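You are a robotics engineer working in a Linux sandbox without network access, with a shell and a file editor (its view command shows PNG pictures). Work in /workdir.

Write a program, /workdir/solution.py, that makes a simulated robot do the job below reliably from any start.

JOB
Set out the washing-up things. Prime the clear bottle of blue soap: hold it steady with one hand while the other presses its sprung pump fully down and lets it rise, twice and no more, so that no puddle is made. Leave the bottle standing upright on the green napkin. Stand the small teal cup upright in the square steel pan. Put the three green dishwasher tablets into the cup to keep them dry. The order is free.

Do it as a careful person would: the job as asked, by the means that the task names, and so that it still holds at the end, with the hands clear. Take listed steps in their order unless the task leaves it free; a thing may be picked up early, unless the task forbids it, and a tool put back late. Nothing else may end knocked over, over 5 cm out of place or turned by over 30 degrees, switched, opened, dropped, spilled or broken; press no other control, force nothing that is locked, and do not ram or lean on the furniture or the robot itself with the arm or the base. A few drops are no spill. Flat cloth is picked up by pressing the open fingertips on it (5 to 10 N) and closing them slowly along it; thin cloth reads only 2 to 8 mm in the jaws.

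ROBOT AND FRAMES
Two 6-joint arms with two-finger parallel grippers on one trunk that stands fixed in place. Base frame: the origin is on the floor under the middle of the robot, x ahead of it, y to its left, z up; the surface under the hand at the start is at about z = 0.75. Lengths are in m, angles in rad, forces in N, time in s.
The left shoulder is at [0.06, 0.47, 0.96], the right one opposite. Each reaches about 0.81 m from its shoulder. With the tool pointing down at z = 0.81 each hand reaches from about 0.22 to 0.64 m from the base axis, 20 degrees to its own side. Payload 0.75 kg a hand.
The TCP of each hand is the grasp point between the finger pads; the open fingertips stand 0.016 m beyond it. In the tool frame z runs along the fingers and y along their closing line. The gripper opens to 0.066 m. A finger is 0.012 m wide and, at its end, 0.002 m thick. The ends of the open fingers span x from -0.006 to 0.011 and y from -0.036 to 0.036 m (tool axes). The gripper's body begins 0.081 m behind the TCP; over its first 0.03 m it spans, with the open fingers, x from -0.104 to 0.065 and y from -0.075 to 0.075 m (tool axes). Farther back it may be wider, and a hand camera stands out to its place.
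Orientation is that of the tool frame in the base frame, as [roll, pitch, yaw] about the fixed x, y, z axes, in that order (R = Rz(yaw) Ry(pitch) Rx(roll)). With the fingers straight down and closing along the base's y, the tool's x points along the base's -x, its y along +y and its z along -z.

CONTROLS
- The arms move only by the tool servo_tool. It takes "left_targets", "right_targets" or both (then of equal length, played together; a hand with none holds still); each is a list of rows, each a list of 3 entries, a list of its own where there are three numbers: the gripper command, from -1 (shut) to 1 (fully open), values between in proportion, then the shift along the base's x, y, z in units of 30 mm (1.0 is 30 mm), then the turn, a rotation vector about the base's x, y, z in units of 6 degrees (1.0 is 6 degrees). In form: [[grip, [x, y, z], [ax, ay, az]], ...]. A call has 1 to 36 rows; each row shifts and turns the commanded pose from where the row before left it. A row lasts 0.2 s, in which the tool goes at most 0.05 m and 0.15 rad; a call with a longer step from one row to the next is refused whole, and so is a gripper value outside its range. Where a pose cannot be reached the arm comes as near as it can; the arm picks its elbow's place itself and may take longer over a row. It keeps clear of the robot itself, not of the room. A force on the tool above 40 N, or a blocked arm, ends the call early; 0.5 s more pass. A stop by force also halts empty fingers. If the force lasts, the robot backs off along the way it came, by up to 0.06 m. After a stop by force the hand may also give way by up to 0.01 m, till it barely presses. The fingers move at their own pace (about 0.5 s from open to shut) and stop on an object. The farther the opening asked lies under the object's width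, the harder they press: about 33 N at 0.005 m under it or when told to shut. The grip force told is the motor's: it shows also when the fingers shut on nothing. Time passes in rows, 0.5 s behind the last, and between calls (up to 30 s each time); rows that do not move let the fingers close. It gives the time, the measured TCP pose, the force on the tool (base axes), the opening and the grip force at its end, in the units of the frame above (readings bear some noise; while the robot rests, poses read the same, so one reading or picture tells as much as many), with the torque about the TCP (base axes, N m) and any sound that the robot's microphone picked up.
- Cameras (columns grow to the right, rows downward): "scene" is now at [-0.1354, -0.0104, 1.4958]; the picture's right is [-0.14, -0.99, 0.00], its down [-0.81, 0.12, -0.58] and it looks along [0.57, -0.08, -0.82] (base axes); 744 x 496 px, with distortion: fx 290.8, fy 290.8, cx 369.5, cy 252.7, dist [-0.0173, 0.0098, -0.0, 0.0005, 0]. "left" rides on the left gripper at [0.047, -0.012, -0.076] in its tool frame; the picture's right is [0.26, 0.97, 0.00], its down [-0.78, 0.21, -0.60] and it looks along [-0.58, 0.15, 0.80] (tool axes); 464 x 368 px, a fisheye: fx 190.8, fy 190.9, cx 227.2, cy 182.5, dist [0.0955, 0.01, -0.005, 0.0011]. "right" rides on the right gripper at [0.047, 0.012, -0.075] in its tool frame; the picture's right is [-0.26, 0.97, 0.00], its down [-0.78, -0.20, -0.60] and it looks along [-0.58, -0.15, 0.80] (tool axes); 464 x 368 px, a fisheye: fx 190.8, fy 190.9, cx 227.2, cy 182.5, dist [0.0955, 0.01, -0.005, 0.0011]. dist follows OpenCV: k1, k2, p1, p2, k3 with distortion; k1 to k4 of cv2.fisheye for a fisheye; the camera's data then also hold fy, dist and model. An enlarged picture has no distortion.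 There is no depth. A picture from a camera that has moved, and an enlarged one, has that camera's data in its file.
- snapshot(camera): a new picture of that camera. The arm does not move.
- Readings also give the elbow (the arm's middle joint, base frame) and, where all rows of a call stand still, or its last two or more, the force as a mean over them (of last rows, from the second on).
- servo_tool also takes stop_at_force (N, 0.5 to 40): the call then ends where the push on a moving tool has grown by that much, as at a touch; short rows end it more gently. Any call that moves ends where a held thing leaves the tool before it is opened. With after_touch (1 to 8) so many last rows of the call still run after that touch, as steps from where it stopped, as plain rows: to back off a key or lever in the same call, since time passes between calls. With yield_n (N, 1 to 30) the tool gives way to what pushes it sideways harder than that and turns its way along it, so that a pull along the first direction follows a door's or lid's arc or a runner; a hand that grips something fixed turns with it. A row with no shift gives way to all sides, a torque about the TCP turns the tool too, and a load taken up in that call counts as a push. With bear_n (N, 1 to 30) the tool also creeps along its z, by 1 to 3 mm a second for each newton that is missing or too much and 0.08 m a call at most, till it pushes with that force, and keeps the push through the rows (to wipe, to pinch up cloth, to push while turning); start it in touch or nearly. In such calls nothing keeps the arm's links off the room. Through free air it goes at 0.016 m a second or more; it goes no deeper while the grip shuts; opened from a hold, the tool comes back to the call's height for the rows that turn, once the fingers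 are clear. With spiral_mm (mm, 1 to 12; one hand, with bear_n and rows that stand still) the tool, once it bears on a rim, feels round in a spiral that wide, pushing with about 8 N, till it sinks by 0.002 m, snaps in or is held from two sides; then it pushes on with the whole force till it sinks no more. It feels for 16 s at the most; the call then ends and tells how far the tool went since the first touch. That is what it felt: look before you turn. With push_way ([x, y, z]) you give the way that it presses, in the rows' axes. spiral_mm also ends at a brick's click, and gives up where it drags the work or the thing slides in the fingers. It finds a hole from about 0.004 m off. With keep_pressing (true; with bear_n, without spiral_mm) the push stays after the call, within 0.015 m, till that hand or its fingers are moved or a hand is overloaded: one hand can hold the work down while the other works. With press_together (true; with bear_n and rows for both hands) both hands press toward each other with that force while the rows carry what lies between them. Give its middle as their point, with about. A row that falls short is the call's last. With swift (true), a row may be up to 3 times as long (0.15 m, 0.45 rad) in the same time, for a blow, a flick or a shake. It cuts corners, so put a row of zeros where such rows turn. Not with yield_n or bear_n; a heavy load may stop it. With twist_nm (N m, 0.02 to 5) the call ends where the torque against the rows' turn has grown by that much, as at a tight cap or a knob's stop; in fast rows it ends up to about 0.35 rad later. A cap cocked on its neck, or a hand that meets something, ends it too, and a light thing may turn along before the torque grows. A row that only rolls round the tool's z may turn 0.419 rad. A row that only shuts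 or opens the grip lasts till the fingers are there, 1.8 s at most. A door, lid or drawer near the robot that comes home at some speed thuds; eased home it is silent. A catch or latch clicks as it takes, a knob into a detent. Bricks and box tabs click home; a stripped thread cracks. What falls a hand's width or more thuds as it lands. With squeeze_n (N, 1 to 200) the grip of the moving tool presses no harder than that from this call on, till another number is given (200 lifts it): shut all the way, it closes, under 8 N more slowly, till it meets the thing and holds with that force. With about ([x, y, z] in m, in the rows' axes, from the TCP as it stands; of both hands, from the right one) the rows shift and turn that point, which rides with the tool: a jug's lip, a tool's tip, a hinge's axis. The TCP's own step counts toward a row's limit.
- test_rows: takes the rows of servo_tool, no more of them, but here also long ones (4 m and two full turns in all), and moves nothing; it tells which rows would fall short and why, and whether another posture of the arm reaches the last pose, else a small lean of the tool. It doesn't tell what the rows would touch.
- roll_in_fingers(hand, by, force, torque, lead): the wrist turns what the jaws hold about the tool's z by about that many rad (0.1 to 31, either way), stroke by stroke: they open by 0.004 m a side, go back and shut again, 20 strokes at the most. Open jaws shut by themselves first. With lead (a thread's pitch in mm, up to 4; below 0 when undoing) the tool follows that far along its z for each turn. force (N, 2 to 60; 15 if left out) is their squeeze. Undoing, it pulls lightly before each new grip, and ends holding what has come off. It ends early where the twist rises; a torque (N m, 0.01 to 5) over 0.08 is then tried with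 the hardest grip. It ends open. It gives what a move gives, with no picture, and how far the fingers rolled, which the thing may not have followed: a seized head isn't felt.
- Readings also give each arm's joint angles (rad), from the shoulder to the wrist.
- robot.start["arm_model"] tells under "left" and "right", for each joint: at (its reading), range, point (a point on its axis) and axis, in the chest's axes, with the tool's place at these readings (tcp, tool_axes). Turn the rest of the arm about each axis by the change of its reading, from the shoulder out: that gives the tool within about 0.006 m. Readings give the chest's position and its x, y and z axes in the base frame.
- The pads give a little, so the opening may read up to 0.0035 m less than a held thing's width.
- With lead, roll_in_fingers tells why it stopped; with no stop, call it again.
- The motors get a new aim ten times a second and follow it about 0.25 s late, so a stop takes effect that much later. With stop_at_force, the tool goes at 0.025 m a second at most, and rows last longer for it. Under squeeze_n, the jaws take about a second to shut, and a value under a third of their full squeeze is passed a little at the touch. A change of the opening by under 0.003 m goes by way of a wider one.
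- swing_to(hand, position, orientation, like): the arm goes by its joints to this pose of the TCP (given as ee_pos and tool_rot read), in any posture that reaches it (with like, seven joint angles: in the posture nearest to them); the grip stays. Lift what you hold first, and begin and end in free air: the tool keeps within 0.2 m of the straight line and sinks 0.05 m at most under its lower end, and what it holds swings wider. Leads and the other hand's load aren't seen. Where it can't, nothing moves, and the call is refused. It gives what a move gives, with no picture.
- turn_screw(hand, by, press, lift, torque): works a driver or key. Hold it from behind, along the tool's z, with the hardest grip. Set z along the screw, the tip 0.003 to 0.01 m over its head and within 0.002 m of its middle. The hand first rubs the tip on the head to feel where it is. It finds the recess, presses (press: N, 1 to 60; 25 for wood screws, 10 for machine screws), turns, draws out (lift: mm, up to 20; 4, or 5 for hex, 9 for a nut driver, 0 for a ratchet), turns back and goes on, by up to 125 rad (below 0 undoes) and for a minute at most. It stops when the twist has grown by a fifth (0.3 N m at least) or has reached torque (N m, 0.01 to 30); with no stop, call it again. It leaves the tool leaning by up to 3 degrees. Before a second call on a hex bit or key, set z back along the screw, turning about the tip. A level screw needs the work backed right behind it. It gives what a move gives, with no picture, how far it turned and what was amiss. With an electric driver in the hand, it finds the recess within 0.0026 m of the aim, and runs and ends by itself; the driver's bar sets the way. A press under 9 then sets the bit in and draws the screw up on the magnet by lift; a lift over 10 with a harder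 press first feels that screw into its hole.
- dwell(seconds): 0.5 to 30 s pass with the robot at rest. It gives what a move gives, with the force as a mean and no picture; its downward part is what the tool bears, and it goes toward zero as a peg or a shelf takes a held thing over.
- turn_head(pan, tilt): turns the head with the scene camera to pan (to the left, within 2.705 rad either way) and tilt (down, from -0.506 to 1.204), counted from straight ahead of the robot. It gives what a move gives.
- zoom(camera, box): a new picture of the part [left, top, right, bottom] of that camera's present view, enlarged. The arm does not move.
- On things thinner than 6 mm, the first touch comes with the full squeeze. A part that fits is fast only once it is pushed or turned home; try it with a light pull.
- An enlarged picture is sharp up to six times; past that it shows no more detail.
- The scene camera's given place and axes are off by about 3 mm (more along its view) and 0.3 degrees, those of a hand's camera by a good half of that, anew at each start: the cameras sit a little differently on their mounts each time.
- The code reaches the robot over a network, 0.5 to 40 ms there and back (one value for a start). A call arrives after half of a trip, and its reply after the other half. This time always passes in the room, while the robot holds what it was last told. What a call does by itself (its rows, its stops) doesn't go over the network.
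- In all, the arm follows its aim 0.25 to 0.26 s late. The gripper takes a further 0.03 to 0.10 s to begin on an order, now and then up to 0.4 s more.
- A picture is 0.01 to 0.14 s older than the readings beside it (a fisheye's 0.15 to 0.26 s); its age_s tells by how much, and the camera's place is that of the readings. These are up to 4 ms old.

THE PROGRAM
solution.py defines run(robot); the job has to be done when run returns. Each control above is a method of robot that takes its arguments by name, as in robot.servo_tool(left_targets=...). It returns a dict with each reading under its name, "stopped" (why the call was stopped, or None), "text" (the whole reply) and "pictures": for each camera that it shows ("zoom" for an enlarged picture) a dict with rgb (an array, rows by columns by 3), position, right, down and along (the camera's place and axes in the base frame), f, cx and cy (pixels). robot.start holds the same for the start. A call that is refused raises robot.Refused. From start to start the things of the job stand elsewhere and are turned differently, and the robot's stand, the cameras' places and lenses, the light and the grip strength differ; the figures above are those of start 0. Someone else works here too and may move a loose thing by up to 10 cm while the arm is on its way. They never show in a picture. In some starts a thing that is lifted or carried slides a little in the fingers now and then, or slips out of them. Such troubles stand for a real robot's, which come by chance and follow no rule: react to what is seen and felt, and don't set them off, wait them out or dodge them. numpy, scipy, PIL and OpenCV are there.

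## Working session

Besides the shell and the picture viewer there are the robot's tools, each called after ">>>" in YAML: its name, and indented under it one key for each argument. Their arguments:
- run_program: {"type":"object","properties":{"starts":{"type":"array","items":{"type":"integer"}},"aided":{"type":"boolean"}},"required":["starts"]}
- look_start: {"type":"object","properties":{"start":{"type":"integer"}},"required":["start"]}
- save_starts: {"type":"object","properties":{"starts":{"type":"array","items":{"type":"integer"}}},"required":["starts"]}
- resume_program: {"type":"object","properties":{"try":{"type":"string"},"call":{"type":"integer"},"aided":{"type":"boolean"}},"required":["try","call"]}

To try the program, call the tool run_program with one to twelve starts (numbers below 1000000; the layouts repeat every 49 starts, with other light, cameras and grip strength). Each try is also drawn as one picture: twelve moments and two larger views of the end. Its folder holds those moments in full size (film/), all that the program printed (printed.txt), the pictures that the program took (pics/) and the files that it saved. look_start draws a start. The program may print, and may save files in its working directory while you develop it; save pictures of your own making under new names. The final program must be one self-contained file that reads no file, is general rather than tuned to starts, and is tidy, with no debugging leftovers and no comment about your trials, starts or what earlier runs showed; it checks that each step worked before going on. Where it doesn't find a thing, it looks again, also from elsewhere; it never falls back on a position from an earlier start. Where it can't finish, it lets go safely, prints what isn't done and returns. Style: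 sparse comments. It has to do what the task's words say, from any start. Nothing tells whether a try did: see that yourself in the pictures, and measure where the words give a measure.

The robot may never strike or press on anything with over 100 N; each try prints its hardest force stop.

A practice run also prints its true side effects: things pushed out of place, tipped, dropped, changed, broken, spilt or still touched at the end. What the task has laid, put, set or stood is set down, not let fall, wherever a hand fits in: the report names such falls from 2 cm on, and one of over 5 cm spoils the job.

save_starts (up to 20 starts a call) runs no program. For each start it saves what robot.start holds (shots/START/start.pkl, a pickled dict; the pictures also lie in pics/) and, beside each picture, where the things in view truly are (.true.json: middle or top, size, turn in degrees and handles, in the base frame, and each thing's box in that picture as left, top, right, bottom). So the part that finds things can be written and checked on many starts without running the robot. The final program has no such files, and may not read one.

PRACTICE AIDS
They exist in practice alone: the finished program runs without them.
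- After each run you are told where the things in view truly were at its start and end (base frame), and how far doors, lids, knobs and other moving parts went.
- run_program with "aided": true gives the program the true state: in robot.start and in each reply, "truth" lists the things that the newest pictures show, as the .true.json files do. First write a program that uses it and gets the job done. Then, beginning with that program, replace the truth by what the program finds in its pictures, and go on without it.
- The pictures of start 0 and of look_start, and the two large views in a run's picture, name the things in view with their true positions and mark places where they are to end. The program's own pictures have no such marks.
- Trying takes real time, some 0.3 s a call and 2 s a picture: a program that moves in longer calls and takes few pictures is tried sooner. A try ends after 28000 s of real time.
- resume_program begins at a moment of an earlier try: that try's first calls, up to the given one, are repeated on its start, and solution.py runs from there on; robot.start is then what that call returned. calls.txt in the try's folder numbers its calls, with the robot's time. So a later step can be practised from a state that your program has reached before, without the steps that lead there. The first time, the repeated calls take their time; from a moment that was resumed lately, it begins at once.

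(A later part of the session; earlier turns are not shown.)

```bash
cd /workdir; cat src/a_core.py
```

```text
"""Prime the soap bottle, stand it on the napkin, put the tablets in the cup and the cup in the pan."""
from collections import namedtuple
from copy import copy
from functools import lru_cache, partial
from itertools import islice, product

import cv2
import numpy as np
from scipy.ndimage import gaussian_filter1d, map_coordinates
from scipy.spatial import cKDTree
from scipy.spatial.transform import Rotation

TABLE = 0.75
UP = np.array([0.0, 0.0, 1.0])
DEG = np.pi / 180


class Trouble(Exception):
    """A step did not work out; the caller looks again and retries."""


def norm(v):
    return float(np.linalg.norm(v))


def wrap(angle, period=2 * np.pi):
    return (angle + period / 2) % period - period / 2


def level(azimuth):
    return np.array([np.cos(azimuth), np.sin(azimuth), 0.0])


def bearing(v):
    return float(np.arctan2(v[1], v[0]))


def at_height(p, z):
    return np.array([p[0], p[1], z])


def turn(vector):
    return Rotation.from_rotvec(vector).as_matrix()


def turn_of(R):
    return Rotation.from_matrix(R).as_rotvec()


def about(axis, angle):
    c, s = np.cos(angle), np.sin(angle)
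    i, j = (axis + 1) % 3, (axis + 2) % 3
    R = np.eye(3)
    R[i, i], R[i, j], R[j, i], R[j, j] = c, -s, s, c
    return R


# ---------------------------------------------------------------- arms

SHOULDER = {"left": np.array([0.06, 0.47, 0.96]), "right": np.array([0.06, -0.47, 0.96])}
MIRROR = {"left": -1, "right": 1}
UPPER_ARM, FOREARM, HAND, ELBOW_BEND = 0.3059, 0.3, 0.1998, 0.1974
JOINT_LOW = np.array([-3.05, -1.81, 0.04, -3.05, -1.83, -3.05])
JOINT_HIGH = np.array([3.05, 1.22, 3.10, 3.05, 2.19, 3.05])
FRICTION_LAG = np.array([0.0035, 0.019, 0.010, 0.006, 0.006, 0.006])
LEVEL_TOOL = np.array([[0.0, 0.0, 1.0], [0.0, 1.0, 0.0], [-1.0, 0.0, 0.0]])
OPEN = 0.066
TIP = np.array([0.004, 0.0, 0.0155])


def tool(azimuth, pitch, roll=0.0):
    """Fingers along the azimuth, pitched down from level; with roll pi the camera is on top."""
    return about(2, azimuth) @ about(1, pitch) @ LEVEL_TOOL @ about(2, roll)


def forward(side, q):
    s = MIRROR[side]
    upper, fore = q[1] + ELBOW_BEND, q[1] + q[2]
    waist = about(2, s * q[0])
    wrist = waist @ [UPPER_ARM * np.sin(upper) + FOREARM * np.sin(fore), 0,
                     UPPER_ARM * np.cos(upper) + FOREARM * np.cos(fore)]
    R = waist @ about(1, fore - np.pi / 2) @ about(0, s * q[3]) @ about(1, q[4]) @ about(0, s * q[5]) @ LEVEL_TOOL
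    return SHOULDER[side] + wrist + HAND * R[:, 2], R


def stretch(side, p, R):
    return norm(p - HAND * R[:, 2] - SHOULDER[side])


def inverse(side, p, R, bend):
    """Joint angles for a tool pose, with the wrist bent down (+1) or up (-1)."""
    s = MIRROR[side]
    w = p - HAND * R[:, 2] - SHOULDER[side]
    span = min(norm(w), UPPER_ARM + FOREARM - 1e-4)
    slope = np.arctan2(np.hypot(w[0], w[1]), w[2])
    upper = slope - np.arccos((UPPER_ARM ** 2 + span ** 2 - FOREARM ** 2) / (2 * UPPER_ARM * span))
    fore = slope + np.arccos((FOREARM ** 2 + span ** 2 - UPPER_ARM ** 2) / (2 * FOREARM * span))
    M = (about(2, bearing(w)) @ about(1, fore - np.pi / 2)).T @ R @ LEVEL_TOOL.T
    return np.array([s * bearing(w), upper - ELBOW_BEND, fore - upper + ELBOW_BEND,
                     s * np.arctan2(bend * M[1, 0], -bend * M[2, 0]), bend * np.arccos(np.clip(M[0, 0], -1, 1)),
                     s * np.arctan2(bend * M[0, 1], bend * M[0, 2])])


def finger(width, sign, *sections):
    """Points round a finger at some distances from its tip, in tool axes."""
    return np.array([[x, sign * (width / 2 + y), TIP[2] - d] for d in sections
                     for x in np.linspace(-0.0006 - 0.36 * d, 0.0089 + 0.205 * d, 3)
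                     for y in (0.09 * d, 0.0025 + 0.4 * d)])


class Arm:
    def __init__(self, rig, side):
        self.rig, self.side = rig, side
        self.lag = np.zeros(6)
        self.opening = OPEN
        self.mount = np.zeros(3)
        self.load = None

    def read(self, name):
        return np.array(self.rig.now[f"{self.side}_{name}"], float)

    @property
    def p(self):
        return self.read("ee_pos")

    @property
    def R(self):
        return Rotation.from_euler("xyz", self.read("tool_rot")).as_matrix()

    @property
    def q(self):
        return np.delete(self.read("joint angles"), 2)

    @property
    def bend(self):
        return 1 if self.q[4] > 0 else -1

    @property
    def width(self):
        return float(self.read("grip_width"))

    def send(self, rows, **options):
        """Play rows, and keep track of where each joint stands within its friction play."""
        before = self.q
        p, R = forward(self.side, before + self.lag)
        for _, shift, spin in rows:
            p, R = p + 0.03 * np.array(shift), turn(6 * DEG * np.array(spin)) @ R
        stopped = self.rig.call("servo_tool", **{self.side + "_targets": rows}, **options)["stopped"]
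        play = wrap(inverse(self.side, p, R, self.bend) - self.q)
        self.lag = np.zeros(6) if stopped else np.clip(play, -FRICTION_LAG, FRICTION_LAG)
        return stopped

    def row(self, shift=(0, 0, 0), spin=(0, 0, 0)):
        grip = float(np.clip(2 * self.opening / OPEN - 1, -1, 1))
        return [grip, [float(v) / 0.03 for v in shift], [float(v) / (6 * DEG) for v in spin]]

    def move(self, p, R=None, step=0.024, **options):
        """Go in a straight line, slowly when stretched out, leading each joint by its friction lag."""
        p0, R0 = self.p, self.R
        spin = np.zeros(3) if R is None else turn_of(R @ R0.T)
        count = int(np.ceil(max(norm(p - p0) / step, norm(spin) / 0.1, 1)))
        q, lag = inverse(self.side, p0, R0, self.bend), self.lag
        aim = forward(self.side, q + lag)
        rows = []
        for t in np.arange(1, count + 1) / count:
            q, before = inverse(self.side, p0 + t * (p - p0), turn(t * spin) @ R0, self.bend), q
            change = wrap(q - before)
            lag, old_lag = np.where(np.abs(change) > 0.002 / count, np.sign(change) * FRICTION_LAG, lag), lag
            aim, last = forward(self.side, q + lag), aim
            shift, twist = aim[0] - last[0], turn_of(aim[1] @ last[1].T)
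            haste = np.abs(change + lag - old_lag)[1:3].max() / (0.01 + 2 * max(0, 0.56 - stretch(self.side, *last)))
            parts = int(np.ceil(max(norm(shift) / 0.045, norm(twist) / 0.14, haste, 1)))
            rows += [self.row(shift / parts, twist / parts)] * parts
        for i in range(0, len(rows), 36):
            stopped = self.send(rows[i:i + 36], **options)
            if stopped:
                return stopped
        self.lag = lag
        return None

    def go(self, p, R=None, step=0.024, within=None):
        """A move through free air, repeated until the reading is close enough."""
        R = self.R if R is None else R
        for _ in range(3):
            stopped = self.move(p, R, step)
            if stopped:
                raise Trouble(f"the {self.side} arm was stopped: {stopped}")
            if within is None or norm(self.p - p) < within:
                return

    def swing(self, goal):
        """Go by the joints to these angles, in short stretches so that the way is known."""
        start = self.q
        count = int(np.abs(goal - start).max() / 1.2) + 1
        for t in np.arange(1, count + 1) / count:
            q = start + t * (goal - start)
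            p, R = forward(self.side, q)
            reply = self.rig.call("swing_to", hand=self.side, position=p.tolist(), like=np.insert(q, 2, 0).tolist(),
                                  orientation=Rotation.from_matrix(R).as_euler("xyz").tolist())
            if reply["stopped"]:
                raise Trouble(f"the {self.side} arm was stopped: {reply['stopped']}")
        self.lag = np.sign(goal - start) * FRICTION_LAG

    def press(self, force, seconds=2.0, **options):
        """Creep straight down until the tool bears with this force."""
        return self.send([self.row()] * round(seconds / 0.2), bear_n=force, push_way=[0, 0, -1], **options)

    def rise(self, height):
        """Lift by at least this much, also when the command lies below the tool after a push."""
        goal = self.p[2] + height
        for _ in range(12):
            missing = goal - self.p[2]
            if missing < 0.002:
                return
            self.send([self.row(UP * (missing + 0.006) / 3)] * 3)
        raise Trouble(f"the {self.side} arm does not rise")

    def jaws(self, opening, **options):
        self.opening = opening
        self.send([self.row()], **options)
        return self.width

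    def look(self, target, radius):
        """An enlarged picture of a ball round the target, with the fingers masked out."""
        view = self.rig.zoom(self.side, self.camera(), target, radius)
        view.position = view.position - self.R @ self.mount
        for sign in (-1, 1):
            view.hide(finger(self.width, sign, 0, 0.06) @ self.R.T + self.p)
        if self.load is not None:
            view.hide(self.load @ self.R.T + self.p)
        return view

    def camera(self):
        start = self.rig.start
        view = View(start["pictures"][self.side])
        R = self.R @ Rotation.from_euler("xyz", start[self.side + "_tool_rot"]).as_matrix().T
        view.position = self.p + R @ (view.position - start[self.side + "_ee_pos"])
        view.axes = R @ view.axes
        return view

    def find_mount(self):
        """The camera sits a little off its given place; the fingertips in its picture show how far."""
        view = self.rig.zoom(self.side, self.camera(), self.p + self.R @ TIP, 0.055)

        def shape(x):
            return [Part((finger(self.width, sign, *span) + x) @ self.R.T + self.p, feature, hiders)
                    for span, feature, pair in (((0, 0.045), "black", ([2], [3])), ((0.044, 0.05), None, ([], [])))
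                    for sign, hiders in zip((1, -1), pair)]

        x, quality = fit(view, shape, np.zeros(3), [0.002] * 3, (14, 8, 4, 2))
        if quality > 0.5 and norm(x) < 0.007:
            self.mount = x


class Rig:
    def __init__(self, robot):
        self.robot = robot
        self.start = robot.start
        self.now = dict(robot.start)
        self.scene = View(robot.start["pictures"]["scene"])
        self.left, self.right = Arm(self, "left"), Arm(self, "right")

    def call(self, name, **arguments):
        try:
            reply = getattr(self.robot, name)(**arguments)
        except self.robot.Refused as refusal:
            raise Trouble(f"{name} was refused: {refusal}") from None
        self.now.update(reply)
        return reply

    def zoom(self, name, camera, target, radius):
        ball = np.vstack([np.eye(3), -np.eye(3)]) @ camera.axes.T * radius + target
        return self.enlarge(name, camera, ball[[0, 1, 3, 4]])

    def enlarge(self, name, camera, points):
        uv = camera.project(points)
        low = np.clip(uv.min(0), 0, camera.size - 40)
        high = np.clip(uv.max(0), low + 30, camera.size - 1)
        return View(self.call("zoom", camera=name, box=[int(v) for v in (*low, *high)])["pictures"]["zoom"])


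# ---------------------------------------------------------------- pictures

Part = namedtuple("Part", "points feature hiders", defaults=(None, ()))


class View:
    def __init__(self, picture):
        self.rgb = np.asarray(picture["rgb"], np.float32)
        self.size = np.array(self.rgb.shape[1::-1])
        self.position = np.array(picture["position"], float)
        u, _, v = np.linalg.svd(np.column_stack([picture[k] for k in ("right", "down", "along")]))
        self.axes = u @ v
        self.f = np.array([picture["f"], picture.get("fy", picture["f"])])
        self.centre = np.array([picture["cx"], picture["cy"]])
        self.model, self.dist = picture.get("model"), picture.get("dist")
        self.hidden = np.zeros(self.rgb.shape[:2], bool)
        self.features = {}

    def project(self, points):
        x, y, z = ((np.atleast_2d(points) - self.position) @ self.axes).T
        if self.model == "fisheye":
            r = np.hypot(x, y) + 1e-12
            angle = np.arctan2(r, z)
            scale = angle * np.polyval([*self.dist[::-1], 1], angle ** 2) / r
        else:
            scale = 1 / np.maximum(z, 0.005)
            if self.model:
                scale = scale * np.polyval([self.dist[1], self.dist[0], 1], (x * x + y * y) * scale ** 2)
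        return np.column_stack([x * scale, y * scale]) * self.f + self.centre

    def on_plane(self, uv, z):
        """Where pixels of an enlarged picture meet the level plane at z."""
        uv = np.atleast_2d(uv)
        rays = np.column_stack([(uv - self.centre) / self.f, np.ones(len(uv))]) @ self.axes.T
        return self.position + rays * ((z - self.position[2]) / rays[:, 2:])

    def pixels(self, length, at):
        return length * self.f[0] / max((at - self.position) @ self.axes[:, 2], 0.02)

    def covered(self, points, border=4):
        """The pixels within the points' outline, and a border round it."""
        hull = cv2.convexHull(np.round(self.project(points)).astype(np.int32))
        mask = cv2.fillConvexPoly(np.zeros(self.hidden.shape, np.uint8), hull, 1)
        return cv2.polylines(mask, [hull], True, 1, 2 * border + 1) > 0

    def hide(self, points):
        self.hidden |= self.covered(points)

    def shows(self, uv):
        x, y = np.clip(np.round(uv).astype(int), 0, self.size - 1).T
        return (uv > 3).all(1) & (uv < self.size - 4).all(1) & ~self.hidden[y, x]

    def feature(self, name):
        if name not in self.features:
            self.features[name] = cv2.GaussianBlur(colour(self.rgb, name), (0, 0), 0.8)
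        return self.features[name]


def colour(rgb, name):
    """How much each pixel looks like the named surface."""
    r, g, b = np.moveaxis(rgb, -1, 0)
    total = r + g + b + 30
    if name == "white":
        return 0.5 * np.log(np.minimum(np.minimum(r, g), b) + 40)
    if name == "black":
        return -0.5 * np.log(np.maximum(np.maximum(r, g), b) + 40)
    if name == "blue":
        return 2 * (b - np.maximum(r, g)) / total
    if name == "teal":
        return np.minimum((g + b - 2 * r) / total, 0.25)
    if name == "green":
        return 2 * (2 * g - r - b) / total
    if name == "green or white":
        return 0.3 * np.log(g + 40) + 2 * np.minimum((g - r) / total, 0.04)
    raise ValueError(name)


def sample(image, uv):
    return map_coordinates(image, [uv[..., 1], uv[..., 0]], order=1, mode="nearest")


def outline(view, parts, index, gap):
    """Evenly spaced visible points on a convex part's outline: corner pairs, shares, pixels and normals."""
    uv = view.project(parts[index].points)
    a = cv2.convexHull(uv.astype(np.float32), returnPoints=False).ravel()
    b = np.roll(a, -1)
    side = uv[b] - uv[a]
    length = np.hypot(*side.T) + 1e-9
    end = np.cumsum(length)
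    along = np.arange(gap / 2, end[-1], max(gap, end[-1] / 400))
    k = np.searchsorted(end, along)
    share = (1 - (end[k] - along) / length[k])[:, None]
    pixel = uv[a[k]] + share * side[k]
    normal = side[k][:, ::-1] * [1, -1] / length[k, None]
    normal *= np.sign(np.sum((pixel - uv[a].mean(0)) * normal))
    keep = view.shows(pixel)
    for hider in parts[index].hiders:
        hull = cv2.convexHull(view.project(parts[hider].points).astype(np.float32))
        keep &= np.array([cv2.pointPolygonTest(hull, tuple(map(float, p)), True) < -3 for p in pixel], bool)
    return a[k][keep], b[k][keep], share[keep], pixel[keep], normal[keep]


def edges(image, pixel, normal, reach):
    """How far along each normal the image steps down most, and whether it clearly does."""
    offset = np.arange(-reach - 1.5, reach + 1.6, 0.5)
    line = pixel[:, None] + offset[:, None] * normal[:, None]
    aside = (normal[:, ::-1] * [1.5, -1.5])[:, None]
    profile = (sample(image, line) + sample(image, line + aside) + sample(image, line - aside)) / 3
    drop, offset = profile[:, :-4] - profile[:, 4:], offset[2:-2]
    peak = (drop[:, 1:-1] >= drop[:, :-2]) & (drop[:, 1:-1] > drop[:, 2:])
    score = np.where(peak, drop[:, 1:-1], 0) * np.exp(-0.5 * (offset[1:-1] / reach) ** 2)
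    rows, k = np.arange(len(pixel)), score.argmax(1) + 1
    before, here, after = drop[rows, k - 1], drop[rows, k], drop[rows, k + 1]
    distance = offset[k] + 0.25 * (before - after) / np.minimum(before - 2 * here + after, -1e-9)
    return distance, (score.max(1) > 0) & (here > 0.03)


def fit(view, shape, x0, sigma, reaches=(10, 6, 3, 2), gap=4):
    """Fit the outlines of shape(x) to the picture. Gives x and the share of the outline that was found."""
    x0, sigma = np.array(x0, float), np.array(sigma, float)
    x = x0.copy()
    for reach in reaches:
        parts, found, total = shape(x), [], 0
        for i, part in enumerate(parts):
            if part.feature:
                a, b, share, pixel, normal = outline(view, parts, i, gap)
                total += len(a)
                if len(a):
                    distance, ok = edges(view.feature(part.feature), pixel, normal, reach)
                    found.append((i, a[ok], b[ok], share[ok], normal[ok], (pixel + distance[:, None] * normal)[ok]))
        if sum(len(f[1]) for f in found) < 8:
            return x, 0.0

        def misfit(y):
            now = shape(y)
            return np.concatenate([
                np.sum((view.project(now[i].points[a] * (1 - share) + now[i].points[b] * share) - edge) * normal, 1)
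                for i, a, b, share, normal, edge in found])

        for _ in range(4):
            r = misfit(x)
            J = np.column_stack([(misfit(x + 0.01 * e) - r) / 0.01 for e in np.diag(sigma)])
            weight = 1 / (1 + (r / max(0.7, reach / 4)) ** 2) / 9
            H = J.T @ (J * weight[:, None]) + np.eye(len(x))
            x = x - sigma * np.linalg.solve(H, J.T @ (weight * r) + (x - x0) / sigma)
    return x, float(np.sum(np.abs(misfit(x)) < 1.5) / total)


def search(view, parts, reach, depths=(1,)):
    """The shift of the parts, up to reach across the view, that lays their outlines best on the picture."""
    middle = parts[0].points.mean(0)
    span = int(min(view.pixels(reach, middle), 150)) // 2 * 2 + 2
    shifts = np.arange(-span, span + 1, 2)
    nearness = 1 - 0.15 * (shifts[:, None] ** 2 + shifts ** 2) / span ** 2
    slopes = {name: [np.pad(g * ~view.hidden, span)
                     for g in np.gradient(cv2.GaussianBlur(view.feature(name), (0, 0), 2))]
              for name in {part.feature for part in parts} - {None}}
    best = (-1, np.zeros(3))
    for depth in depths:
        away = (middle - view.position) * (depth - 1)
        moved = [part._replace(points=part.points + away) for part in parts]
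        score, count = np.zeros(nearness.shape), 10
        for i, part in enumerate(moved):
            if part.feature:
                pixel, normal = outline(view, moved, i, 6)[3:]
                for (x, y), (nx, ny) in zip(np.round(pixel).astype(int), normal):
                    gy, gx = (g[y:y + 2 * span + 1:2, x:x + 2 * span + 1:2] for g in slopes[part.feature])
                    score += np.clip(-(gx * nx + gy * ny) - 0.5 * np.abs(gx * ny - gy * nx), 0, 0.02)
                count += len(pixel)
        score *= nearness / count
        if score.max() > best[0]:
            row, column = np.unravel_index(score.argmax(), score.shape)
            across = view.axes[:, :2] @ shifts[[column, row]] / view.pixels(1, middle + away)
            best = (score.max(), away + across)
    return best[1]


def locate(view, shape, x0, sigma, reach, depths=(0.9, 0.95, 1, 1.05, 1.1)):
    x = np.array(x0, float)
    x[:3] += search(view, shape(x), reach, depths)
    return fit(view, shape, x, sigma)


# ---------------------------------------------------------------- the things
# A pose is [x, y, z, lean about x, lean about y, yaw] of the collar's middle, the cup's rim or a tablet's top.

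COLLAR_Z, BOTTLE_RADIUS, BOTTLE_TOP, PUMP_TOP, STROKE, SPOUT = 0.144, 0.039, 0.013, 0.05, 0.013, 0.062
CUP_HEIGHT, CUP_RADIUS = 0.075, 0.0317
TABLET = np.array([0.036, 0.026, 0.016])
TABLET_SIZES = (TABLET, TABLET[[0, 2, 1]], TABLET[[1, 2, 0]])  # flat, on edge, on end
PAN_HALF, PAN_HEIGHT, NAPKIN_HALF = 0.105, 0.045, 0.15


def ring(radius, z):
    angle = np.arange(40) * np.pi / 20
    return np.column_stack([radius * np.cos(angle), radius * np.sin(angle), np.full(40, z)])


def drum(radius, low, high):
    return np.vstack([ring(radius, low), ring(radius, high)])


def rounded(a, b, radius, z):
    angle = ((np.arange(4)[:, None] + np.linspace(0, 1, 5)) * np.pi / 2).ravel()
    corner = np.repeat([[1, 1], [-1, 1], [-1, -1], [1, -1]], 5, 0) * [a - radius, b - radius]
    return np.column_stack([corner + radius * np.column_stack([np.cos(angle), np.sin(angle)]), np.full(20, z)])


def frame(x):
    return turn([x[3], x[4], 0]) @ about(2, x[5])


def placed(parts, x):
    R = frame(x)
    return [part._replace(points=part.points @ R.T + x[:3]) for part in parts]


def pose(p, yaw=0.0):
    return np.array([*p, 0, 0, yaw], float)


NOZZLE = np.vstack([ring(0.0055, 0.02), ring(0.0045, 0.061)])[:, [2, 0, 1]] + [0, 0, 0.038]
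BOTTLE_PARTS = [Part(drum(0.031, -0.008, 0.009), "white", [1, 4, 6]),
                Part(drum(0.021, 0.031, 0.0475), "white", [0, 2, 4, 6]),
                Part(drum(0.0186, 0.0478, 0.0488), "black"),
                Part(drum(0.0367, -0.1405, -0.0805), "blue", [0, 1, 6]),
                Part(drum(0.011, 0.009, 0.031)),
                Part(ring(0.031, 0.009), "white", [1, 4, 6]),
                Part(NOZZLE)]
CUP_PARTS = [Part(np.vstack([ring(CUP_RADIUS - 0.001, 0), ring(CUP_RADIUS, -0.002),
                             ring(0.0278, -0.072), ring(0.026, -CUP_HEIGHT)]), "teal")]
TABLET_PARTS = [Part(np.vstack([rounded(0.0165, 0.0114, 0.0015, 0), rounded(0.018, 0.0129, 0.003, -0.002),
                                rounded(0.018, 0.0129, 0.003, -0.004)]), "green")]


def bottle_shape(x):
    """A seventh number is how far the pump is down."""
    down = x[6] * UP if len(x) > 6 else 0
    return placed([part._replace(points=part.points - down) if i in (1, 2, 6) else part
                   for i, part in enumerate(BOTTLE_PARTS)], x)


def cup_shape(x):
    return placed(CUP_PARTS, x)


def tablet_shape(x):
    return placed(TABLET_PARTS, x)


def tablet_size(tablet):
    return min(TABLET_SIZES, key=lambda size: abs(TABLE + size[2] - tablet[2]))


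def box_shape(size, feature, x):
    """A tablet's whole outline, for one that does not show a clear green top."""
    a, b, height = size - 0.001
    return placed([Part(np.vstack([rounded(a / 2, b / 2, 0.003, -0.0005 - z) for z in (0, height)]), feature)], x)


def pan_shape(x):
    return placed([Part(rounded(PAN_HALF, PAN_HALF, 0.02, 0), "white")], x)


def napkin_shape(x):
    return placed([Part(rounded(NAPKIN_HALF, NAPKIN_HALF, 0.001, 0), "green")], x)
```

```bash
cd /workdir; cat src/b_plan.py
```

```text
# ---------------------------------------------------------------- planning

def block(low, high):
    axes = [np.linspace(a, b, int((b - a) / 0.02) + 2) for a, b in zip(low, high)]
    return np.stack(np.meshgrid(*axes), -1).reshape(-1, 3)


# Near full stretch the joints' friction reads as a large force, the more so under a load.
REACH, LOADED_REACH, EASY_REACH = 0.592, 0.575, 0.555
NAPKIN_GAP = 0.002
THINGS = ("bottle", "cup", "pan", "napkin")
HAND_BODY = np.vstack([block([-0.022, -0.075, -0.111], [0.022, 0.075, -0.081]),
                       block([-0.104, -0.025, -0.111], [-0.03, 0.025, -0.081]),
                       block([-0.125, -0.035, -0.2], [0.035, 0.035, -0.125]),
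                       block([0.03, -0.027, -0.095], [0.065, 0.027, -0.06])])


@lru_cache(maxsize=None)
def fingers(width):
    return np.vstack([finger(width, sign, *np.arange(0, 0.09, 0.007)) for sign in (1, -1)])


def hand(p, R, width=OPEN):
    return np.vstack([fingers(round(width, 3)), HAND_BODY]) @ R.T + p


def forearm(side, p, R):
    q = inverse(side, p, R, 1)
    back = -about(2, MIRROR[side] * q[0]) @ about(1, q[1] + q[2]) @ UP
    return p - HAND * R[:, 2] + np.outer(np.linspace(0, FOREARM, 11), back)


def posture(side, p, R, limit=REACH):
    """How hard a pose is to hold, and the easiest joint angles for it; None when out of reach."""
    reach, options = stretch(side, p, R), []
    for bend in (1, -1) if reach < limit else ():
        q = inverse(side, p, R, bend)
        margin = min(*(q - JOINT_LOW), *(JOINT_HIGH - q), abs(q[4]) - 0.25)
        if margin > 0.02:
            cramp = 3 * max(0, 0.5 - margin) + 30 * max(0, 0.12 - margin)
            options.append((max(0, reach - 0.53) / 0.02 + cramp + 0.05 * norm(q[3:]), q))
    return min(options, key=lambda option: option[0], default=None)


def outward(side, p):
    return bearing(p[:3] - SHOULDER[side])


def within_reach(side, p, R, limit=REACH):
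    while stretch(side, p, R) > limit and norm((p - SHOULDER[side])[:2]) > 0.3:
        p = p - 0.001 * level(outward(side, p))
    return p, R


def post_gap(points, centre, radius, top):
    return np.maximum(np.hypot(*(points[:, :2] - centre[:2]).T) - radius, points[:, 2] - top)


def nozzle_gap(points, bottle, down=0.0):
    x, y, z = ((points - bottle[:3]) @ about(2, bottle[5])).T
    return np.sqrt((x - np.clip(x, 0.02, 0.058)) ** 2 + y ** 2 + (z - np.clip(z, 0.038 - down, 0.038)) ** 2) - 0.0055


class Layout:
    """Poses of the things, None for one that is not in sight, and the attitudes of hands that have failed."""

    def __init__(self):
        self.bottle = self.cup = self.pan = self.napkin = None
        self.tablets, self.clutter, self.failures = [], [], []

    def clearance(self, points, skip=None):
        """The least distance from the points to the robot's own deck and to all things but one."""
        gaps = [np.maximum(points[:, 0] - 0.15, points[:, 2] - 0.835)]
        gaps += [post_gap(points, middle, radius, TABLE + 0.01) for middle, radius in self.clutter]
        if self.bottle is not None and self.bottle is not skip:
            gaps += [post_gap(points, self.bottle, BOTTLE_RADIUS, self.bottle[2] + BOTTLE_TOP),
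                     post_gap(points, self.bottle, 0.021, self.bottle[2] + PUMP_TOP), nozzle_gap(points, self.bottle)]
        if self.cup is not None and self.cup is not skip:
            gaps.append(post_gap(points, self.cup, CUP_RADIUS, self.cup[2]))
        if self.pan is not None:
            inside = np.abs((points - self.pan[:3]) @ about(2, self.pan[5]))[:, :2].max(1)
            gaps.append(np.maximum(np.abs(inside - PAN_HALF + 0.008) - 0.008, points[:, 2] - self.pan[2]))
        for tablet in self.tablets:
            if tablet is not skip:
                local = (points - tablet[:3]) @ about(2, tablet[5])
                gaps.append(np.maximum((np.abs(local[:, :2]) - tablet_size(tablet)[:2] / 2).max(1), local[:, 2]))
        return min(gap.min() for gap in gaps)

    def room(self, side, p, R, width, skip=None):
        """Clearance of a hand and its forearm; only the fingers may come near the table."""
        return min(self.clearance(hand(p, R, width), skip), self.clearance(forearm(side, p, R), skip) - 0.04,
                   (HAND_BODY @ R[2]).min() + p[2] - TABLE - 0.006)

    def passable(self, side, stops, width, skip):
        """Whether a hand can go straight from pose to pose, within its joints' ranges and clear of things."""
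        start = posture(side, *stops[0])
        if start is None:
            return False
        q = start[1]
        for (p0, R0), (p1, R1) in zip(stops, stops[1:]):
            spin = turn_of(R1 @ R0.T)
            count = int(max(norm(p1 - p0) / 0.025, norm(spin) / 0.15)) + 1
            for t in np.arange(1, count + 1) / count:
                p, R = p0 + t * (p1 - p0), turn(t * spin) @ R0
                q, before = inverse(side, p, R, np.sign(q[4])), q
                if (stretch(side, p, R) > 0.597 or np.abs(q - before).max() > 0.7 or abs(q[4]) < 0.2
                        or (q < JOINT_LOW).any() or (q > JOINT_HIGH).any()
                        or self.room(side, p, R, width, skip) < 0.002):
                    return False
        return True

    def in_pan(self, p):
        return self.pan is not None and inset(self.pan, PAN_HALF, p) > 0

    def on_napkin(self, p):
        return inset(self.napkin, NAPKIN_HALF, p)

    def space(self, p, skip):
        """How far round a place on the table nothing stands or lies."""
        return self.clearance(at_height(p, TABLE)[None], skip)

    def ready_to_prime(self):
        """The soap will land on bare napkin, while the bottle is off the cloth, which would ruck up under a push."""
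        drip = self.bottle[:3] + SPOUT * level(self.bottle[5])
        return (min(self.on_napkin(drip), self.space(drip, self.bottle)) > 0.012
                and self.on_napkin(self.bottle) < 0.01 - BOTTLE_RADIUS)


def inset(square, half, p):
    return half - np.abs((p[:3] - square[:3]) @ about(2, square[5]))[:2].max()


def grid(middle, half, step):
    steps = np.arange(-half, half + 1e-6, step)
    return [np.array([middle[0] + x, middle[1] + y, middle[2]]) for x, y in product(steps, steps)]


def from_above(*heights):
    return tuple(height * UP for height in heights)


class Grip(namedtuple("Grip", "side R offset width way reach", defaults=[REACH])):
    """In a thing's own axes: a hand's attitude, the place of its fingertips and the stages of its way there."""

    def pose(self, thing, shift=0.0):
        axes = frame(thing)
        return thing[:3] + axes @ (self.offset + shift - self.R @ TIP), axes @ self.R

    def stage(self, thing, shift):
        limit = np.clip(stretch(self.side, *self.pose(thing)), 0.56, 0.596)
        return within_reach(self.side, *self.pose(thing, shift), limit)

    def cost(self, layout, thing, margin, skip=None):
        """Strain and tightness of this grip, infinite if it cannot be had."""
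        p, R = self.pose(thing)
        strain = posture(self.side, p, R, self.reach)
        room = layout.room(self.side, p, R, self.width, thing if skip is None else skip) if strain else -1
        if room < margin:
            return np.inf
        failures = sum(side == self.side and norm(R - tried) < 0.5 for side, tried in layout.failures)
        return strain[0] + 100 * max(0, 0.02 - room) + failures

    def approachable(self, layout, thing):
        stops = [self.pose(thing)] + [self.stage(thing, shift) for shift in self.way[::-1]]
        return layout.passable(self.side, stops, self.width, thing)

    def nozzle_gap(self, shifts, width, down=0.0):
        return min(nozzle_gap(hand(*self.pose(np.zeros(6), shift), width), np.zeros(6), down).min() for shift in shifts)


def ranked(options):
    """The options whose first entry, the cost, is finite, cheapest first."""
    return sorted((option for option in options if np.isfinite(option[0])), key=lambda option: option[0])


def workable(layout, thing, options):
    return ((cost, grip) for cost, grip in ranked(options) if grip.approachable(layout, thing))


def holding_grips(layout, side):
    """The bottle is wider than the jaws, so the open fingers steady it by bearing on both sides of its shoulder."""
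    bottle, options = layout.bottle, []
    for aside in range(-65, 66, 5):
        azimuth = outward(side, bottle) - bottle[5] + aside * DEG
        back = -level(azimuth)
        way = (0.07 * back + 0.05 * UP, 0.02 * back + 0.025 * UP, 0.004 * back + 0.009 * UP)
        grip = Grip(side, tool(azimuth, 27 * DEG, np.pi), (BOTTLE_TOP + 0.006) * UP + 0.008 * back, 0.06, way)
        gap = grip.nozzle_gap((0.006 * back, -0.008 * back, *way[1:]), grip.width, STROKE)
        if gap > 0.004:
            cost = grip.cost(layout, bottle, 0.012) + abs(abs(aside) - 25) * DEG + 300 * max(0, 0.012 - gap)
            options.append((cost, grip))
    return workable(layout, bottle, options)


def pushing_grips(layout, side):
    """The shut fingertips on the middle of the pump."""
    bottle, options = layout.bottle, []
    for aside, pitch in product(range(-45, 46, 15), (35, 45, 55, 65)):
        R = tool(outward(side, bottle) - bottle[5] + aside * DEG, pitch * DEG)
        grip = Grip(side, R, (PUMP_TOP + 0.008) * UP, 0.0, from_above(0.065, 0.032, 0.013))
        if grip.nozzle_gap([0.0], 0.0) > 0.004:
            options.append((grip.cost(layout, bottle, 0.012) + (abs(aside) + 2 * abs(pitch - 55)) * DEG, grip))
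    return workable(layout, bottle, options)


def plan_priming(layout):
    """The cost and the grips of the best pair of hands that keep apart."""
    bottle, pairs = layout.bottle, [(np.inf, None, None)]
    for holder, presser in (("right", "left"), ("left", "right")):
        holds = [(cost, hold, cKDTree(hand(*hold.pose(bottle), hold.width)))
                 for cost, hold in holding_grips(layout, holder)]
        for push_cost, push in pushing_grips(layout, presser) if holds else ():
            points = hand(*push.pose(bottle, -0.01 * UP), 0.0)
            for cost, hold, body in holds:
                apart = body.query(points[points[:, 2] > bottle[2] + 0.065])[0].min()
                if apart > 0.028:
                    pairs.append((cost + push_cost + 100 * max(0, 0.05 - apart), hold, push))
    return min(pairs, key=lambda pair: pair[0])


def bottle_grips(layout, side, reach):
    """The fingers take the pump's head from two sides, their tips so low that they cannot work the pump."""
    bottle, options = layout.bottle, []
    for azimuth, pitch in product(np.radians(range(0, 360, 10)), np.radians(range(30, 151, 10))):
        height = BOTTLE_TOP + 0.005 + 0.005 * abs(np.cos(pitch))
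        offset = height * UP + (0.033 - height) / np.tan(pitch) * level(azimuth)
        grip = Grip(side, tool(azimuth, pitch), offset, 0.06, from_above(0.085, 0.05, 0.025, 0.01), reach)
        cost = grip.cost(layout, bottle, 0.012) + 1.5 * abs(pitch - 80 * DEG)
        if np.isfinite(cost):
            p, R = grip.pose(bottle)
            gap = min(grip.nozzle_gap([0.0], 0.038), grip.nozzle_gap([0.0], 0.05),
                      grip.nozzle_gap(from_above(0, 0.012, 0.024), grip.width))
            if gap > 0.004 and layout.clearance(HAND_BODY @ R.T + p) > 0.01:
                options.append((cost + 300 * max(0, 0.012 - gap), grip))
    return workable(layout, bottle, options)


def tablet_grips(layout, tablet, sides, quarters):
    """Grips across a tablet's width (even quarters) or length, if need be a little askew."""
    options, size, tips = [], tablet_size(tablet), (-45, *range(-40, 41, 10), 45)
    for side, quarter, askew, tip, gap in product(sides, quarters, (0, 10, -10, 20, -20), tips, (0.018, 0.012)):
        R, depth = tool((90 * quarter + askew) * DEG, (90 + tip) * DEG), size[2] / 2 - 0.001
        width = size[1 - quarter % 2] + gap + 0.004 * bool(askew)
        grip = Grip(side, R, -depth * UP, width, from_above(*(depth + np.array([0.078, 0.038, 0.02, 0.006]))))
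        options.append((grip.cost(layout, tablet, 0.004) + 0.04 * abs(tip) + 0.15 * abs(askew) + (gap < 0.015), grip))
    return workable(layout, tablet, options)


def dropping_grips(layout, depth):
    """The left hand's fingertips, with a tablet between them, this deep in the cup."""
    way, options = from_above(*(depth + np.array([0.065, 0.04, 0.022, 0.004]))), []
    for angle, tip in product(range(0, 360, 20), (0, -10, -20)):
        grip = Grip("left", tool(angle * DEG, (90 + tip) * DEG), -depth * UP, TABLET[1], way)
        options.append((grip.cost(layout, layout.cup, 0.012) + 0.1 * abs(tip), grip))
    return workable(layout, layout.cup, options)


def cup_grips(layout):
    """One finger inside the cup and one outside."""
    options = []
    for angle, tip, inner in product(range(0, 360, 20), (0, 10, -10, 20, -20, 30), (1, -1)):
        offset = inner * (CUP_RADIUS - 0.002) * level((angle + 90) * DEG) - 0.014 * UP
        R = tool(angle * DEG, (90 + tip) * DEG)
        grip = Grip("left", R, offset, 0.02, from_above(0.08, 0.045, 0.022), LOADED_REACH)
        options.append((grip.cost(layout, layout.cup, 0.01) + 0.075 * abs(tip), grip))
    return workable(layout, layout.cup, options)


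def room_round(layout, p):
    """How far round a point, at its height, there is nothing but the bottle."""
    for radius in np.arange(0.03, 0.065, 0.002):
        if layout.clearance(ring(radius, 0) + p, layout.bottle) < 0.001:
            return radius
    return 0.065


def bottle_way(layout, goal):
    """The bottle's shortest low way to the goal: how high to lift it, and a place to pass."""
    start, goal = at_height(layout.bottle, TABLE), at_height(goal, TABLE)
    sideways = level(bearing(goal - start) + np.pi / 2)
    vias = [start + share * (goal - start) + aside * sideways
            for aside in (0, 0.03, -0.03, 0.06, -0.06, 0.1, -0.1) for share in (0.5, 0.25, 0.0, -0.15)]
    for lift in (0.025, 0.04):
        low = (lift - 0.02) * UP
        need = min(BOTTLE_RADIUS + 0.02, room_round(layout, start + low) - 0.002)
        for via in vias:
            way = np.vstack([np.linspace(start, via, 12), np.linspace(via, goal, 20)])
            if all(room_round(layout, p + low) > need for p in way):
                return lift, via
    return CUP_HEIGHT + 0.02, vias[0]


def priming_places(layout):
    """Poses for the bottle beside the napkin, in reach of both arms, with the nozzle over the cloth."""
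    places, trial = [], copy(layout)
    for quarter, along in product(range(4), np.arange(-0.125, 0.126, 0.025)):
        yaw = layout.napkin[5] + quarter * np.pi / 2
        p = layout.napkin[:3] - (NAPKIN_HALF + BOTTLE_RADIUS + NAPKIN_GAP) * level(yaw) + along * level(yaw + np.pi / 2)
        trial.bottle = pose(at_height(p, TABLE + COLLAR_Z), yaw)
        if norm((p - SHOULDER["left"])[:2]) < 0.78 and layout.space(p, layout.bottle) > BOTTLE_RADIUS + 0.015 \
                and layout.space(p + SPOUT * level(yaw), layout.bottle) > 0.025:
            places.append((0.5 * plan_priming(trial)[0] + 20 * max(0, abs(along) - 0.1), trial.bottle))
    return ranked(places)


def any_turn(places):
    return [(cost, pose(p, yaw)) for cost, p in places for yaw in np.radians(range(0, 360, 20))]


def napkin_places(layout):
    middle = at_height(layout.napkin, TABLE + COLLAR_Z)
    places = [(30 * norm(p - middle), p) for p in grid(middle, 0.06, 0.02)
              if layout.on_napkin(p) > 0.095 and layout.space(p, layout.bottle) > BOTTLE_RADIUS + 0.015]
    return any_turn(ranked(places)[:9])


def halfway_places(layout, thing, middle, radius):
    """Free places near a point, for handing a thing on or taking a new grip."""
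    places = [(20 * norm(p - middle), p) for p in grid(middle, 0.12, 0.03)
              if not layout.in_pan(p) and layout.space(p, thing) > radius]
    return any_turn(ranked(places)[:5])


def pan_places(layout):
    middle = at_height(layout.pan, TABLE + 0.004 + CUP_HEIGHT)
    return any_turn((25 * gap, middle - gap * level(outward("left", middle))) for gap in (0, 0.015, 0.03, 0.045))


Carry = namedtuple("Carry", "cost grip lift places")


def plan_carry(layout, thing, grips, goals, way):
    """The cheapest way to take the thing to one of the goals; way(goal) gives the lift and the places to pass."""
    options, ways = [], {}
    for (grip_cost, grip), (goal_cost, goal) in product(islice(grips, 120), goals):
        angle = wrap(goal[5] - thing[5])
        strain = posture(grip.side, *grip.pose(goal), grip.reach)
        if strain:
            options.append((grip_cost + goal_cost + strain[0] + 0.5 * abs(angle), grip, goal, angle))
    for cost, grip, goal, angle in ranked(options)[:300]:
        if np.isfinite(grip.cost(layout, goal, 0.006, thing)):
            if tuple(goal[:2]) not in ways:
                ways[tuple(goal[:2])] = way(goal)
            lift, via = ways[tuple(goal[:2])]
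            places = [thing, pose(at_height(via, goal[2]), thing[5] + angle / 2), goal]
            stops = [grip.pose(thing)] + [grip.stage(place, lift * UP) for place in places]
            if layout.passable(grip.side, stops, grip.width, thing):
                return Carry(cost, grip, lift, places)
    return None


def plan_bottle(layout, goals, reach=EASY_REACH):
    carries = (plan_carry(layout, layout.bottle, bottle_grips(layout, side, reach), goals, partial(bottle_way, layout))
               for side in ("right", "left"))
    return min(filter(None, carries), key=lambda carry: carry.cost, default=None)


def over_the_pan(thing, goal):
    return PAN_HEIGHT + 0.018, (thing[:3] + goal[:3]) / 2
```

```bash
cd /workdir; cat src/c_see.py
```

```text
# ---------------------------------------------------------------- finding the things

CELL = 0.002
CELLS = np.moveaxis(np.mgrid[0.17:0.8:CELL, -0.54:0.5:CELL, 0:1][..., 0], 0, -1)
WORK_AREA = np.array([[x, y, TABLE] for x in (0.19, 0.8) for y in (-0.47, 0.45)])
STANDING = [0.01, 0.01, 0.001, 1e-4, 1e-4, 0.1]
WOOD = np.array([1.25, 1, 0.88], np.float32)


def balance(view):
    """Take out the colour cast, going by the wood of the table."""
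    uv = view.project(CELLS[::8, ::8].reshape(-1, 3) + TABLE * UP)
    x, y = uv[view.shows(uv)].astype(int).T
    colours = view.rgb[y, x]
    redness = colours[:, 0] / (colours.sum(1) + 30)
    wood = np.median(colours[redness > np.median(redness)], 0)
    view.rgb *= WOOD * wood[1] / wood


def hsv(view):
    return cv2.split(cv2.cvtColor(cv2.GaussianBlur(view.rgb, (0, 0), 0.7), cv2.COLOR_RGB2HSV))


def tinted(view, low, high, least):
    hue, saturation, _ = hsv(view)
    return (hue > low) & (hue < high) & (saturation > least)


def top_view(view, mask, z):
    """A mask of the picture as seen from straight above, true for what lies at the height z."""
    uv = view.project(CELLS.reshape(-1, 3) + z * UP).reshape(len(CELLS), -1, 2)
    return cv2.remap(np.float32(mask & ~view.hidden), np.float32(uv), None, cv2.INTER_LINEAR)


def best_patch(view, mask, z, half_length, half_width, rim=1):
    """Score and pose of the rectangle at the height z, or of its rim, that the mask fills best and no farther."""
    plan, best = top_view(view, mask, z), (0, None)
    span = int(1.5 * half_length / CELL) + 8
    x, y = np.mgrid[-span:span + 1, -span:span + 1] * CELL
    for yaw in np.radians(range(0, 90 if half_length == half_width else 180, 4)):
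        c, s = np.cos(yaw), np.sin(yaw)
        beyond = np.maximum(np.abs(c * x + s * y) - half_length, np.abs(c * y - s * x) - half_width)
        inside, border = (beyond < 0) & (beyond > -rim), (beyond > 0.003) & (beyond < 0.012)
        score = cv2.filter2D(plan, -1, inside / inside.sum() - border / border.sum(), borderType=cv2.BORDER_CONSTANT)
        if score.max() > best[0]:
            best = (score.max(), pose(CELLS.reshape(-1, 3)[score.argmax()] + z * UP, yaw))
    return best


def settle(view, shape, x, reach):
    """Fit a thing that stands upright at a known height; None if too little of its outline shows."""
    shifted = view.project(x[:3] + search(view, shape(x), reach))
    x, quality = fit(view, shape, pose(view.on_plane(shifted, x[2])[0], x[5]), STANDING, (6, 4, 3, 2))
    return pose(x[:3], x[5]) if quality > 0.4 else None


def nozzle_yaw(view, bottle):
    white, yaws, scores = view.feature("white"), np.radians(range(360)), []
    for yaw in yaws:
        axis = bottle[:3] + np.outer(np.linspace(0.028, 0.056, 12), level(yaw)) + 0.038 * UP
        aside = np.cross(level(yaw), axis[0] - view.position)
        aside *= 0.0075 / norm(aside)
        middle, *sides = (sample(white, view.project(axis + k * aside)) for k in (0, 1, -1))
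        scores.append(np.sort(middle)[2] + sum(np.clip(middle - side, -0.1, 0.1).mean() for side in sides))
    return yaws[gaussian_filter1d(scores, 2, mode="wrap").argmax()]


def find_bottle(view):
    score, x = best_patch(view, tinted(view, 215, 265, 0.25), TABLE + 0.035, 0.04, 0.04)
    bottle = settle(view, bottle_shape, pose(at_height(x, TABLE + COLLAR_Z)), 0.035) if score > 0.2 else None
    return None if bottle is None else pose(bottle[:3], nozzle_yaw(view, bottle))


def find_cup(view):
    score, x = best_patch(view, tinted(view, 155, 200, 0.4), TABLE + CUP_HEIGHT / 2, 0.035, 0.035)
    return settle(view, cup_shape, pose(at_height(x, TABLE + CUP_HEIGHT)), 0.025) if score > 0.3 else None


def find_pan(view):
    white = view.feature("white")
    shiny = white > cv2.GaussianBlur(white, (0, 0), 8) + 0.05
    score, x = best_patch(view, shiny, TABLE + PAN_HEIGHT, PAN_HALF, PAN_HALF, rim=0.007)
    return settle(view, pan_shape, x, 0.01) if score > 0.3 else None


def find_napkin(view):
    score, x = best_patch(view, tinted(view, 85, 160, 0.15), TABLE, NAPKIN_HALF, NAPKIN_HALF)
    return settle(view, napkin_shape, x, 0.01) if score > 0.5 else None


def hide_thing(view, parts):
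    for part in parts:
        view.hide(part.points)


def hide_tablet(view, tablet):
    view.hidden |= view.covered(box_shape(tablet_size(tablet), None, tablet)[0].points, 1)


def upset_tablet(view, layers, near):
    """Try a tablet's green and white layers in all the ways it can lie; its pose, unless green side up fits best."""
    uv, span, best = view.project(near)[0], int(view.pixels(0.028, near)), (-np.inf,)
    seen = np.dstack([cv2.getRectSubPix(np.float32(np.where(view.hidden, 0.5, layer)), (3 * span + 1,) * 2, uv)
                      for layer in layers])
    for size, sign, yaw in product(TABLET_SIZES, (1, -1), np.radians(range(0, 180, 10))):
        R, across, usual = about(2, yaw), np.eye(3)[size.argmin()], size is TABLET and sign == 1
        middle, drawn = at_height(near, TABLE + size[2] / 2), np.zeros((2 * span + 1, 2 * span + 1, 2), np.float32)
        offset = view.project(middle)[0] - span
        corners = np.array(list(product((-0.5, 0.5), repeat=3))) * size * (1 - across / 2)
        for side in sorted((sign, -sign), key=lambda side: side * (view.position - middle) @ R @ across):
            layer = view.project(middle + (corners + side * size * across / 4) @ R.T) - offset
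            cv2.fillConvexPoly(drawn, cv2.convexHull(np.int32(16 * layer)), (1, 0) if side == sign else (0, 1), shift=4)
        _, overlap, _, (x, y) = cv2.minMaxLoc(cv2.matchTemplate(seen, drawn, cv2.TM_CCORR))
        gain = (2 * overlap - drawn.sum()) * (1 + 0.15 * usual)
        if gain > best[0]:
            shares = (seen[y:y + len(drawn), x:x + len(drawn)] * drawn).sum((0, 1)) / (drawn.sum((0, 1)) + 1)
            top = at_height(view.on_plane(uv + (x, y) - span / 2, middle[2])[0], TABLE + size[2])
            best = (gain, None if usual or shares.min() < 0.6 else pose(top, yaw))
    return best[1]


def find_tablets(view, layout, expected):
    """Tablets are green on top, lighter than the napkin, and white below; one that fell may lie on any side."""
    _, saturation, value = hsv(view)
    green = tinted(view, 85, 160, 0.08)
    napkin = np.zeros_like(green) if layout.napkin is None else view.covered(napkin_shape(layout.napkin)[0].points)
    cloth = np.median(value[napkin & green]) if (napkin & green).sum() > 500 else 100
    green &= ~napkin | (value > 1.13 * cloth)
    paleness = np.uint8(np.clip(view.rgb.min(2), 0, 255))
    white = ~green & (saturation < 0.2) & (paleness > 1.15 * cv2.medianBlur(paleness, 61) + 6)
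    tablets = []
    for mask, most, clearly_green in ((green & (value > 0.8 * cloth), 3, True), (green | white, expected, False)):
        for _ in range(5):
            score, tablet = best_patch(view, mask, TABLE + TABLET[2], *TABLET[:2] / 2)
            if score < 0.5 or len(tablets) >= most:
                break
            upset = upset_tablet(view, (green, white), tablet[:3])
            if upset is not None or clearly_green:
                tablets.append(tablet if upset is None else upset)
                hide_tablet(view, tablets[-1])
            mask &= ~view.covered(tablet_shape(tablet)[0].points, 1)
    return tablets


def find_clutter(view, napkin):
    """Middle and radius of whatever else lies on the napkin; a thin streak is only a fold."""
    within = np.abs((CELLS + TABLE * UP - napkin[:3]) @ frame(napkin)).max(2) < NAPKIN_HALF - 0.008
    other = within & (top_view(view, ~tinted(view, 85, 160, 0.15), TABLE) > 0.8)
    count, labels = cv2.connectedComponents(cv2.dilate(np.uint8(other), np.ones((7, 7))))
    spots = [np.float32(CELLS[other & (labels == label), :2]) for label in range(1, count)]
    circles = [(*cv2.minEnclosingCircle(spot), len(spot)) for spot in spots if len(spot) > 20]
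    return [(at_height(middle, TABLE), radius + 0.01) for middle, radius, cells in circles
            if cells > 0.5 * (radius / CELL) ** 2]


def read_layout(view, loose_tablets):
    layout = Layout()
    balance(view)
    layout.bottle, layout.cup = find_bottle(view), find_cup(view)
    if layout.bottle is not None:
        hide_thing(view, bottle_shape(layout.bottle) + placed([Part(drum(BOTTLE_RADIUS, -COLLAR_Z, 0))], layout.bottle))
    if layout.cup is not None:
        hide_thing(view, cup_shape(layout.cup))
    layout.pan, layout.napkin = find_pan(view), find_napkin(view)
    layout.tablets = find_tablets(view, layout, loose_tablets)
    for tablet in layout.tablets:
        hide_thing(view, box_shape(tablet_size(tablet), None, tablet))
    if layout.napkin is not None:
        layout.clutter = find_clutter(view, layout.napkin)
    return layout


def complete(layout, other):
    """Add what only a hand's camera has seen, shifted as the nearest thing that both layouts share."""
    shared = [(getattr(layout, name), getattr(other, name)) for name in THINGS]
    shared = [(known, seen) for known, seen in shared if known is not None and seen is not None]

    def shifted(x):
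        known, seen = min(shared, key=lambda pair: norm(pair[1][:2] - x[:2]), default=(x, x))
        return x + pose(at_height(known - seen, 0))

    for name in THINGS:
        if getattr(layout, name) is None and getattr(other, name) is not None:
            setattr(layout, name, shifted(getattr(other, name)))
    for tablet in map(shifted, other.tablets):
        if all(norm(tablet[:2] - known[:2]) > 0.04 for known in layout.tablets):
            layout.tablets.append(tablet)
```

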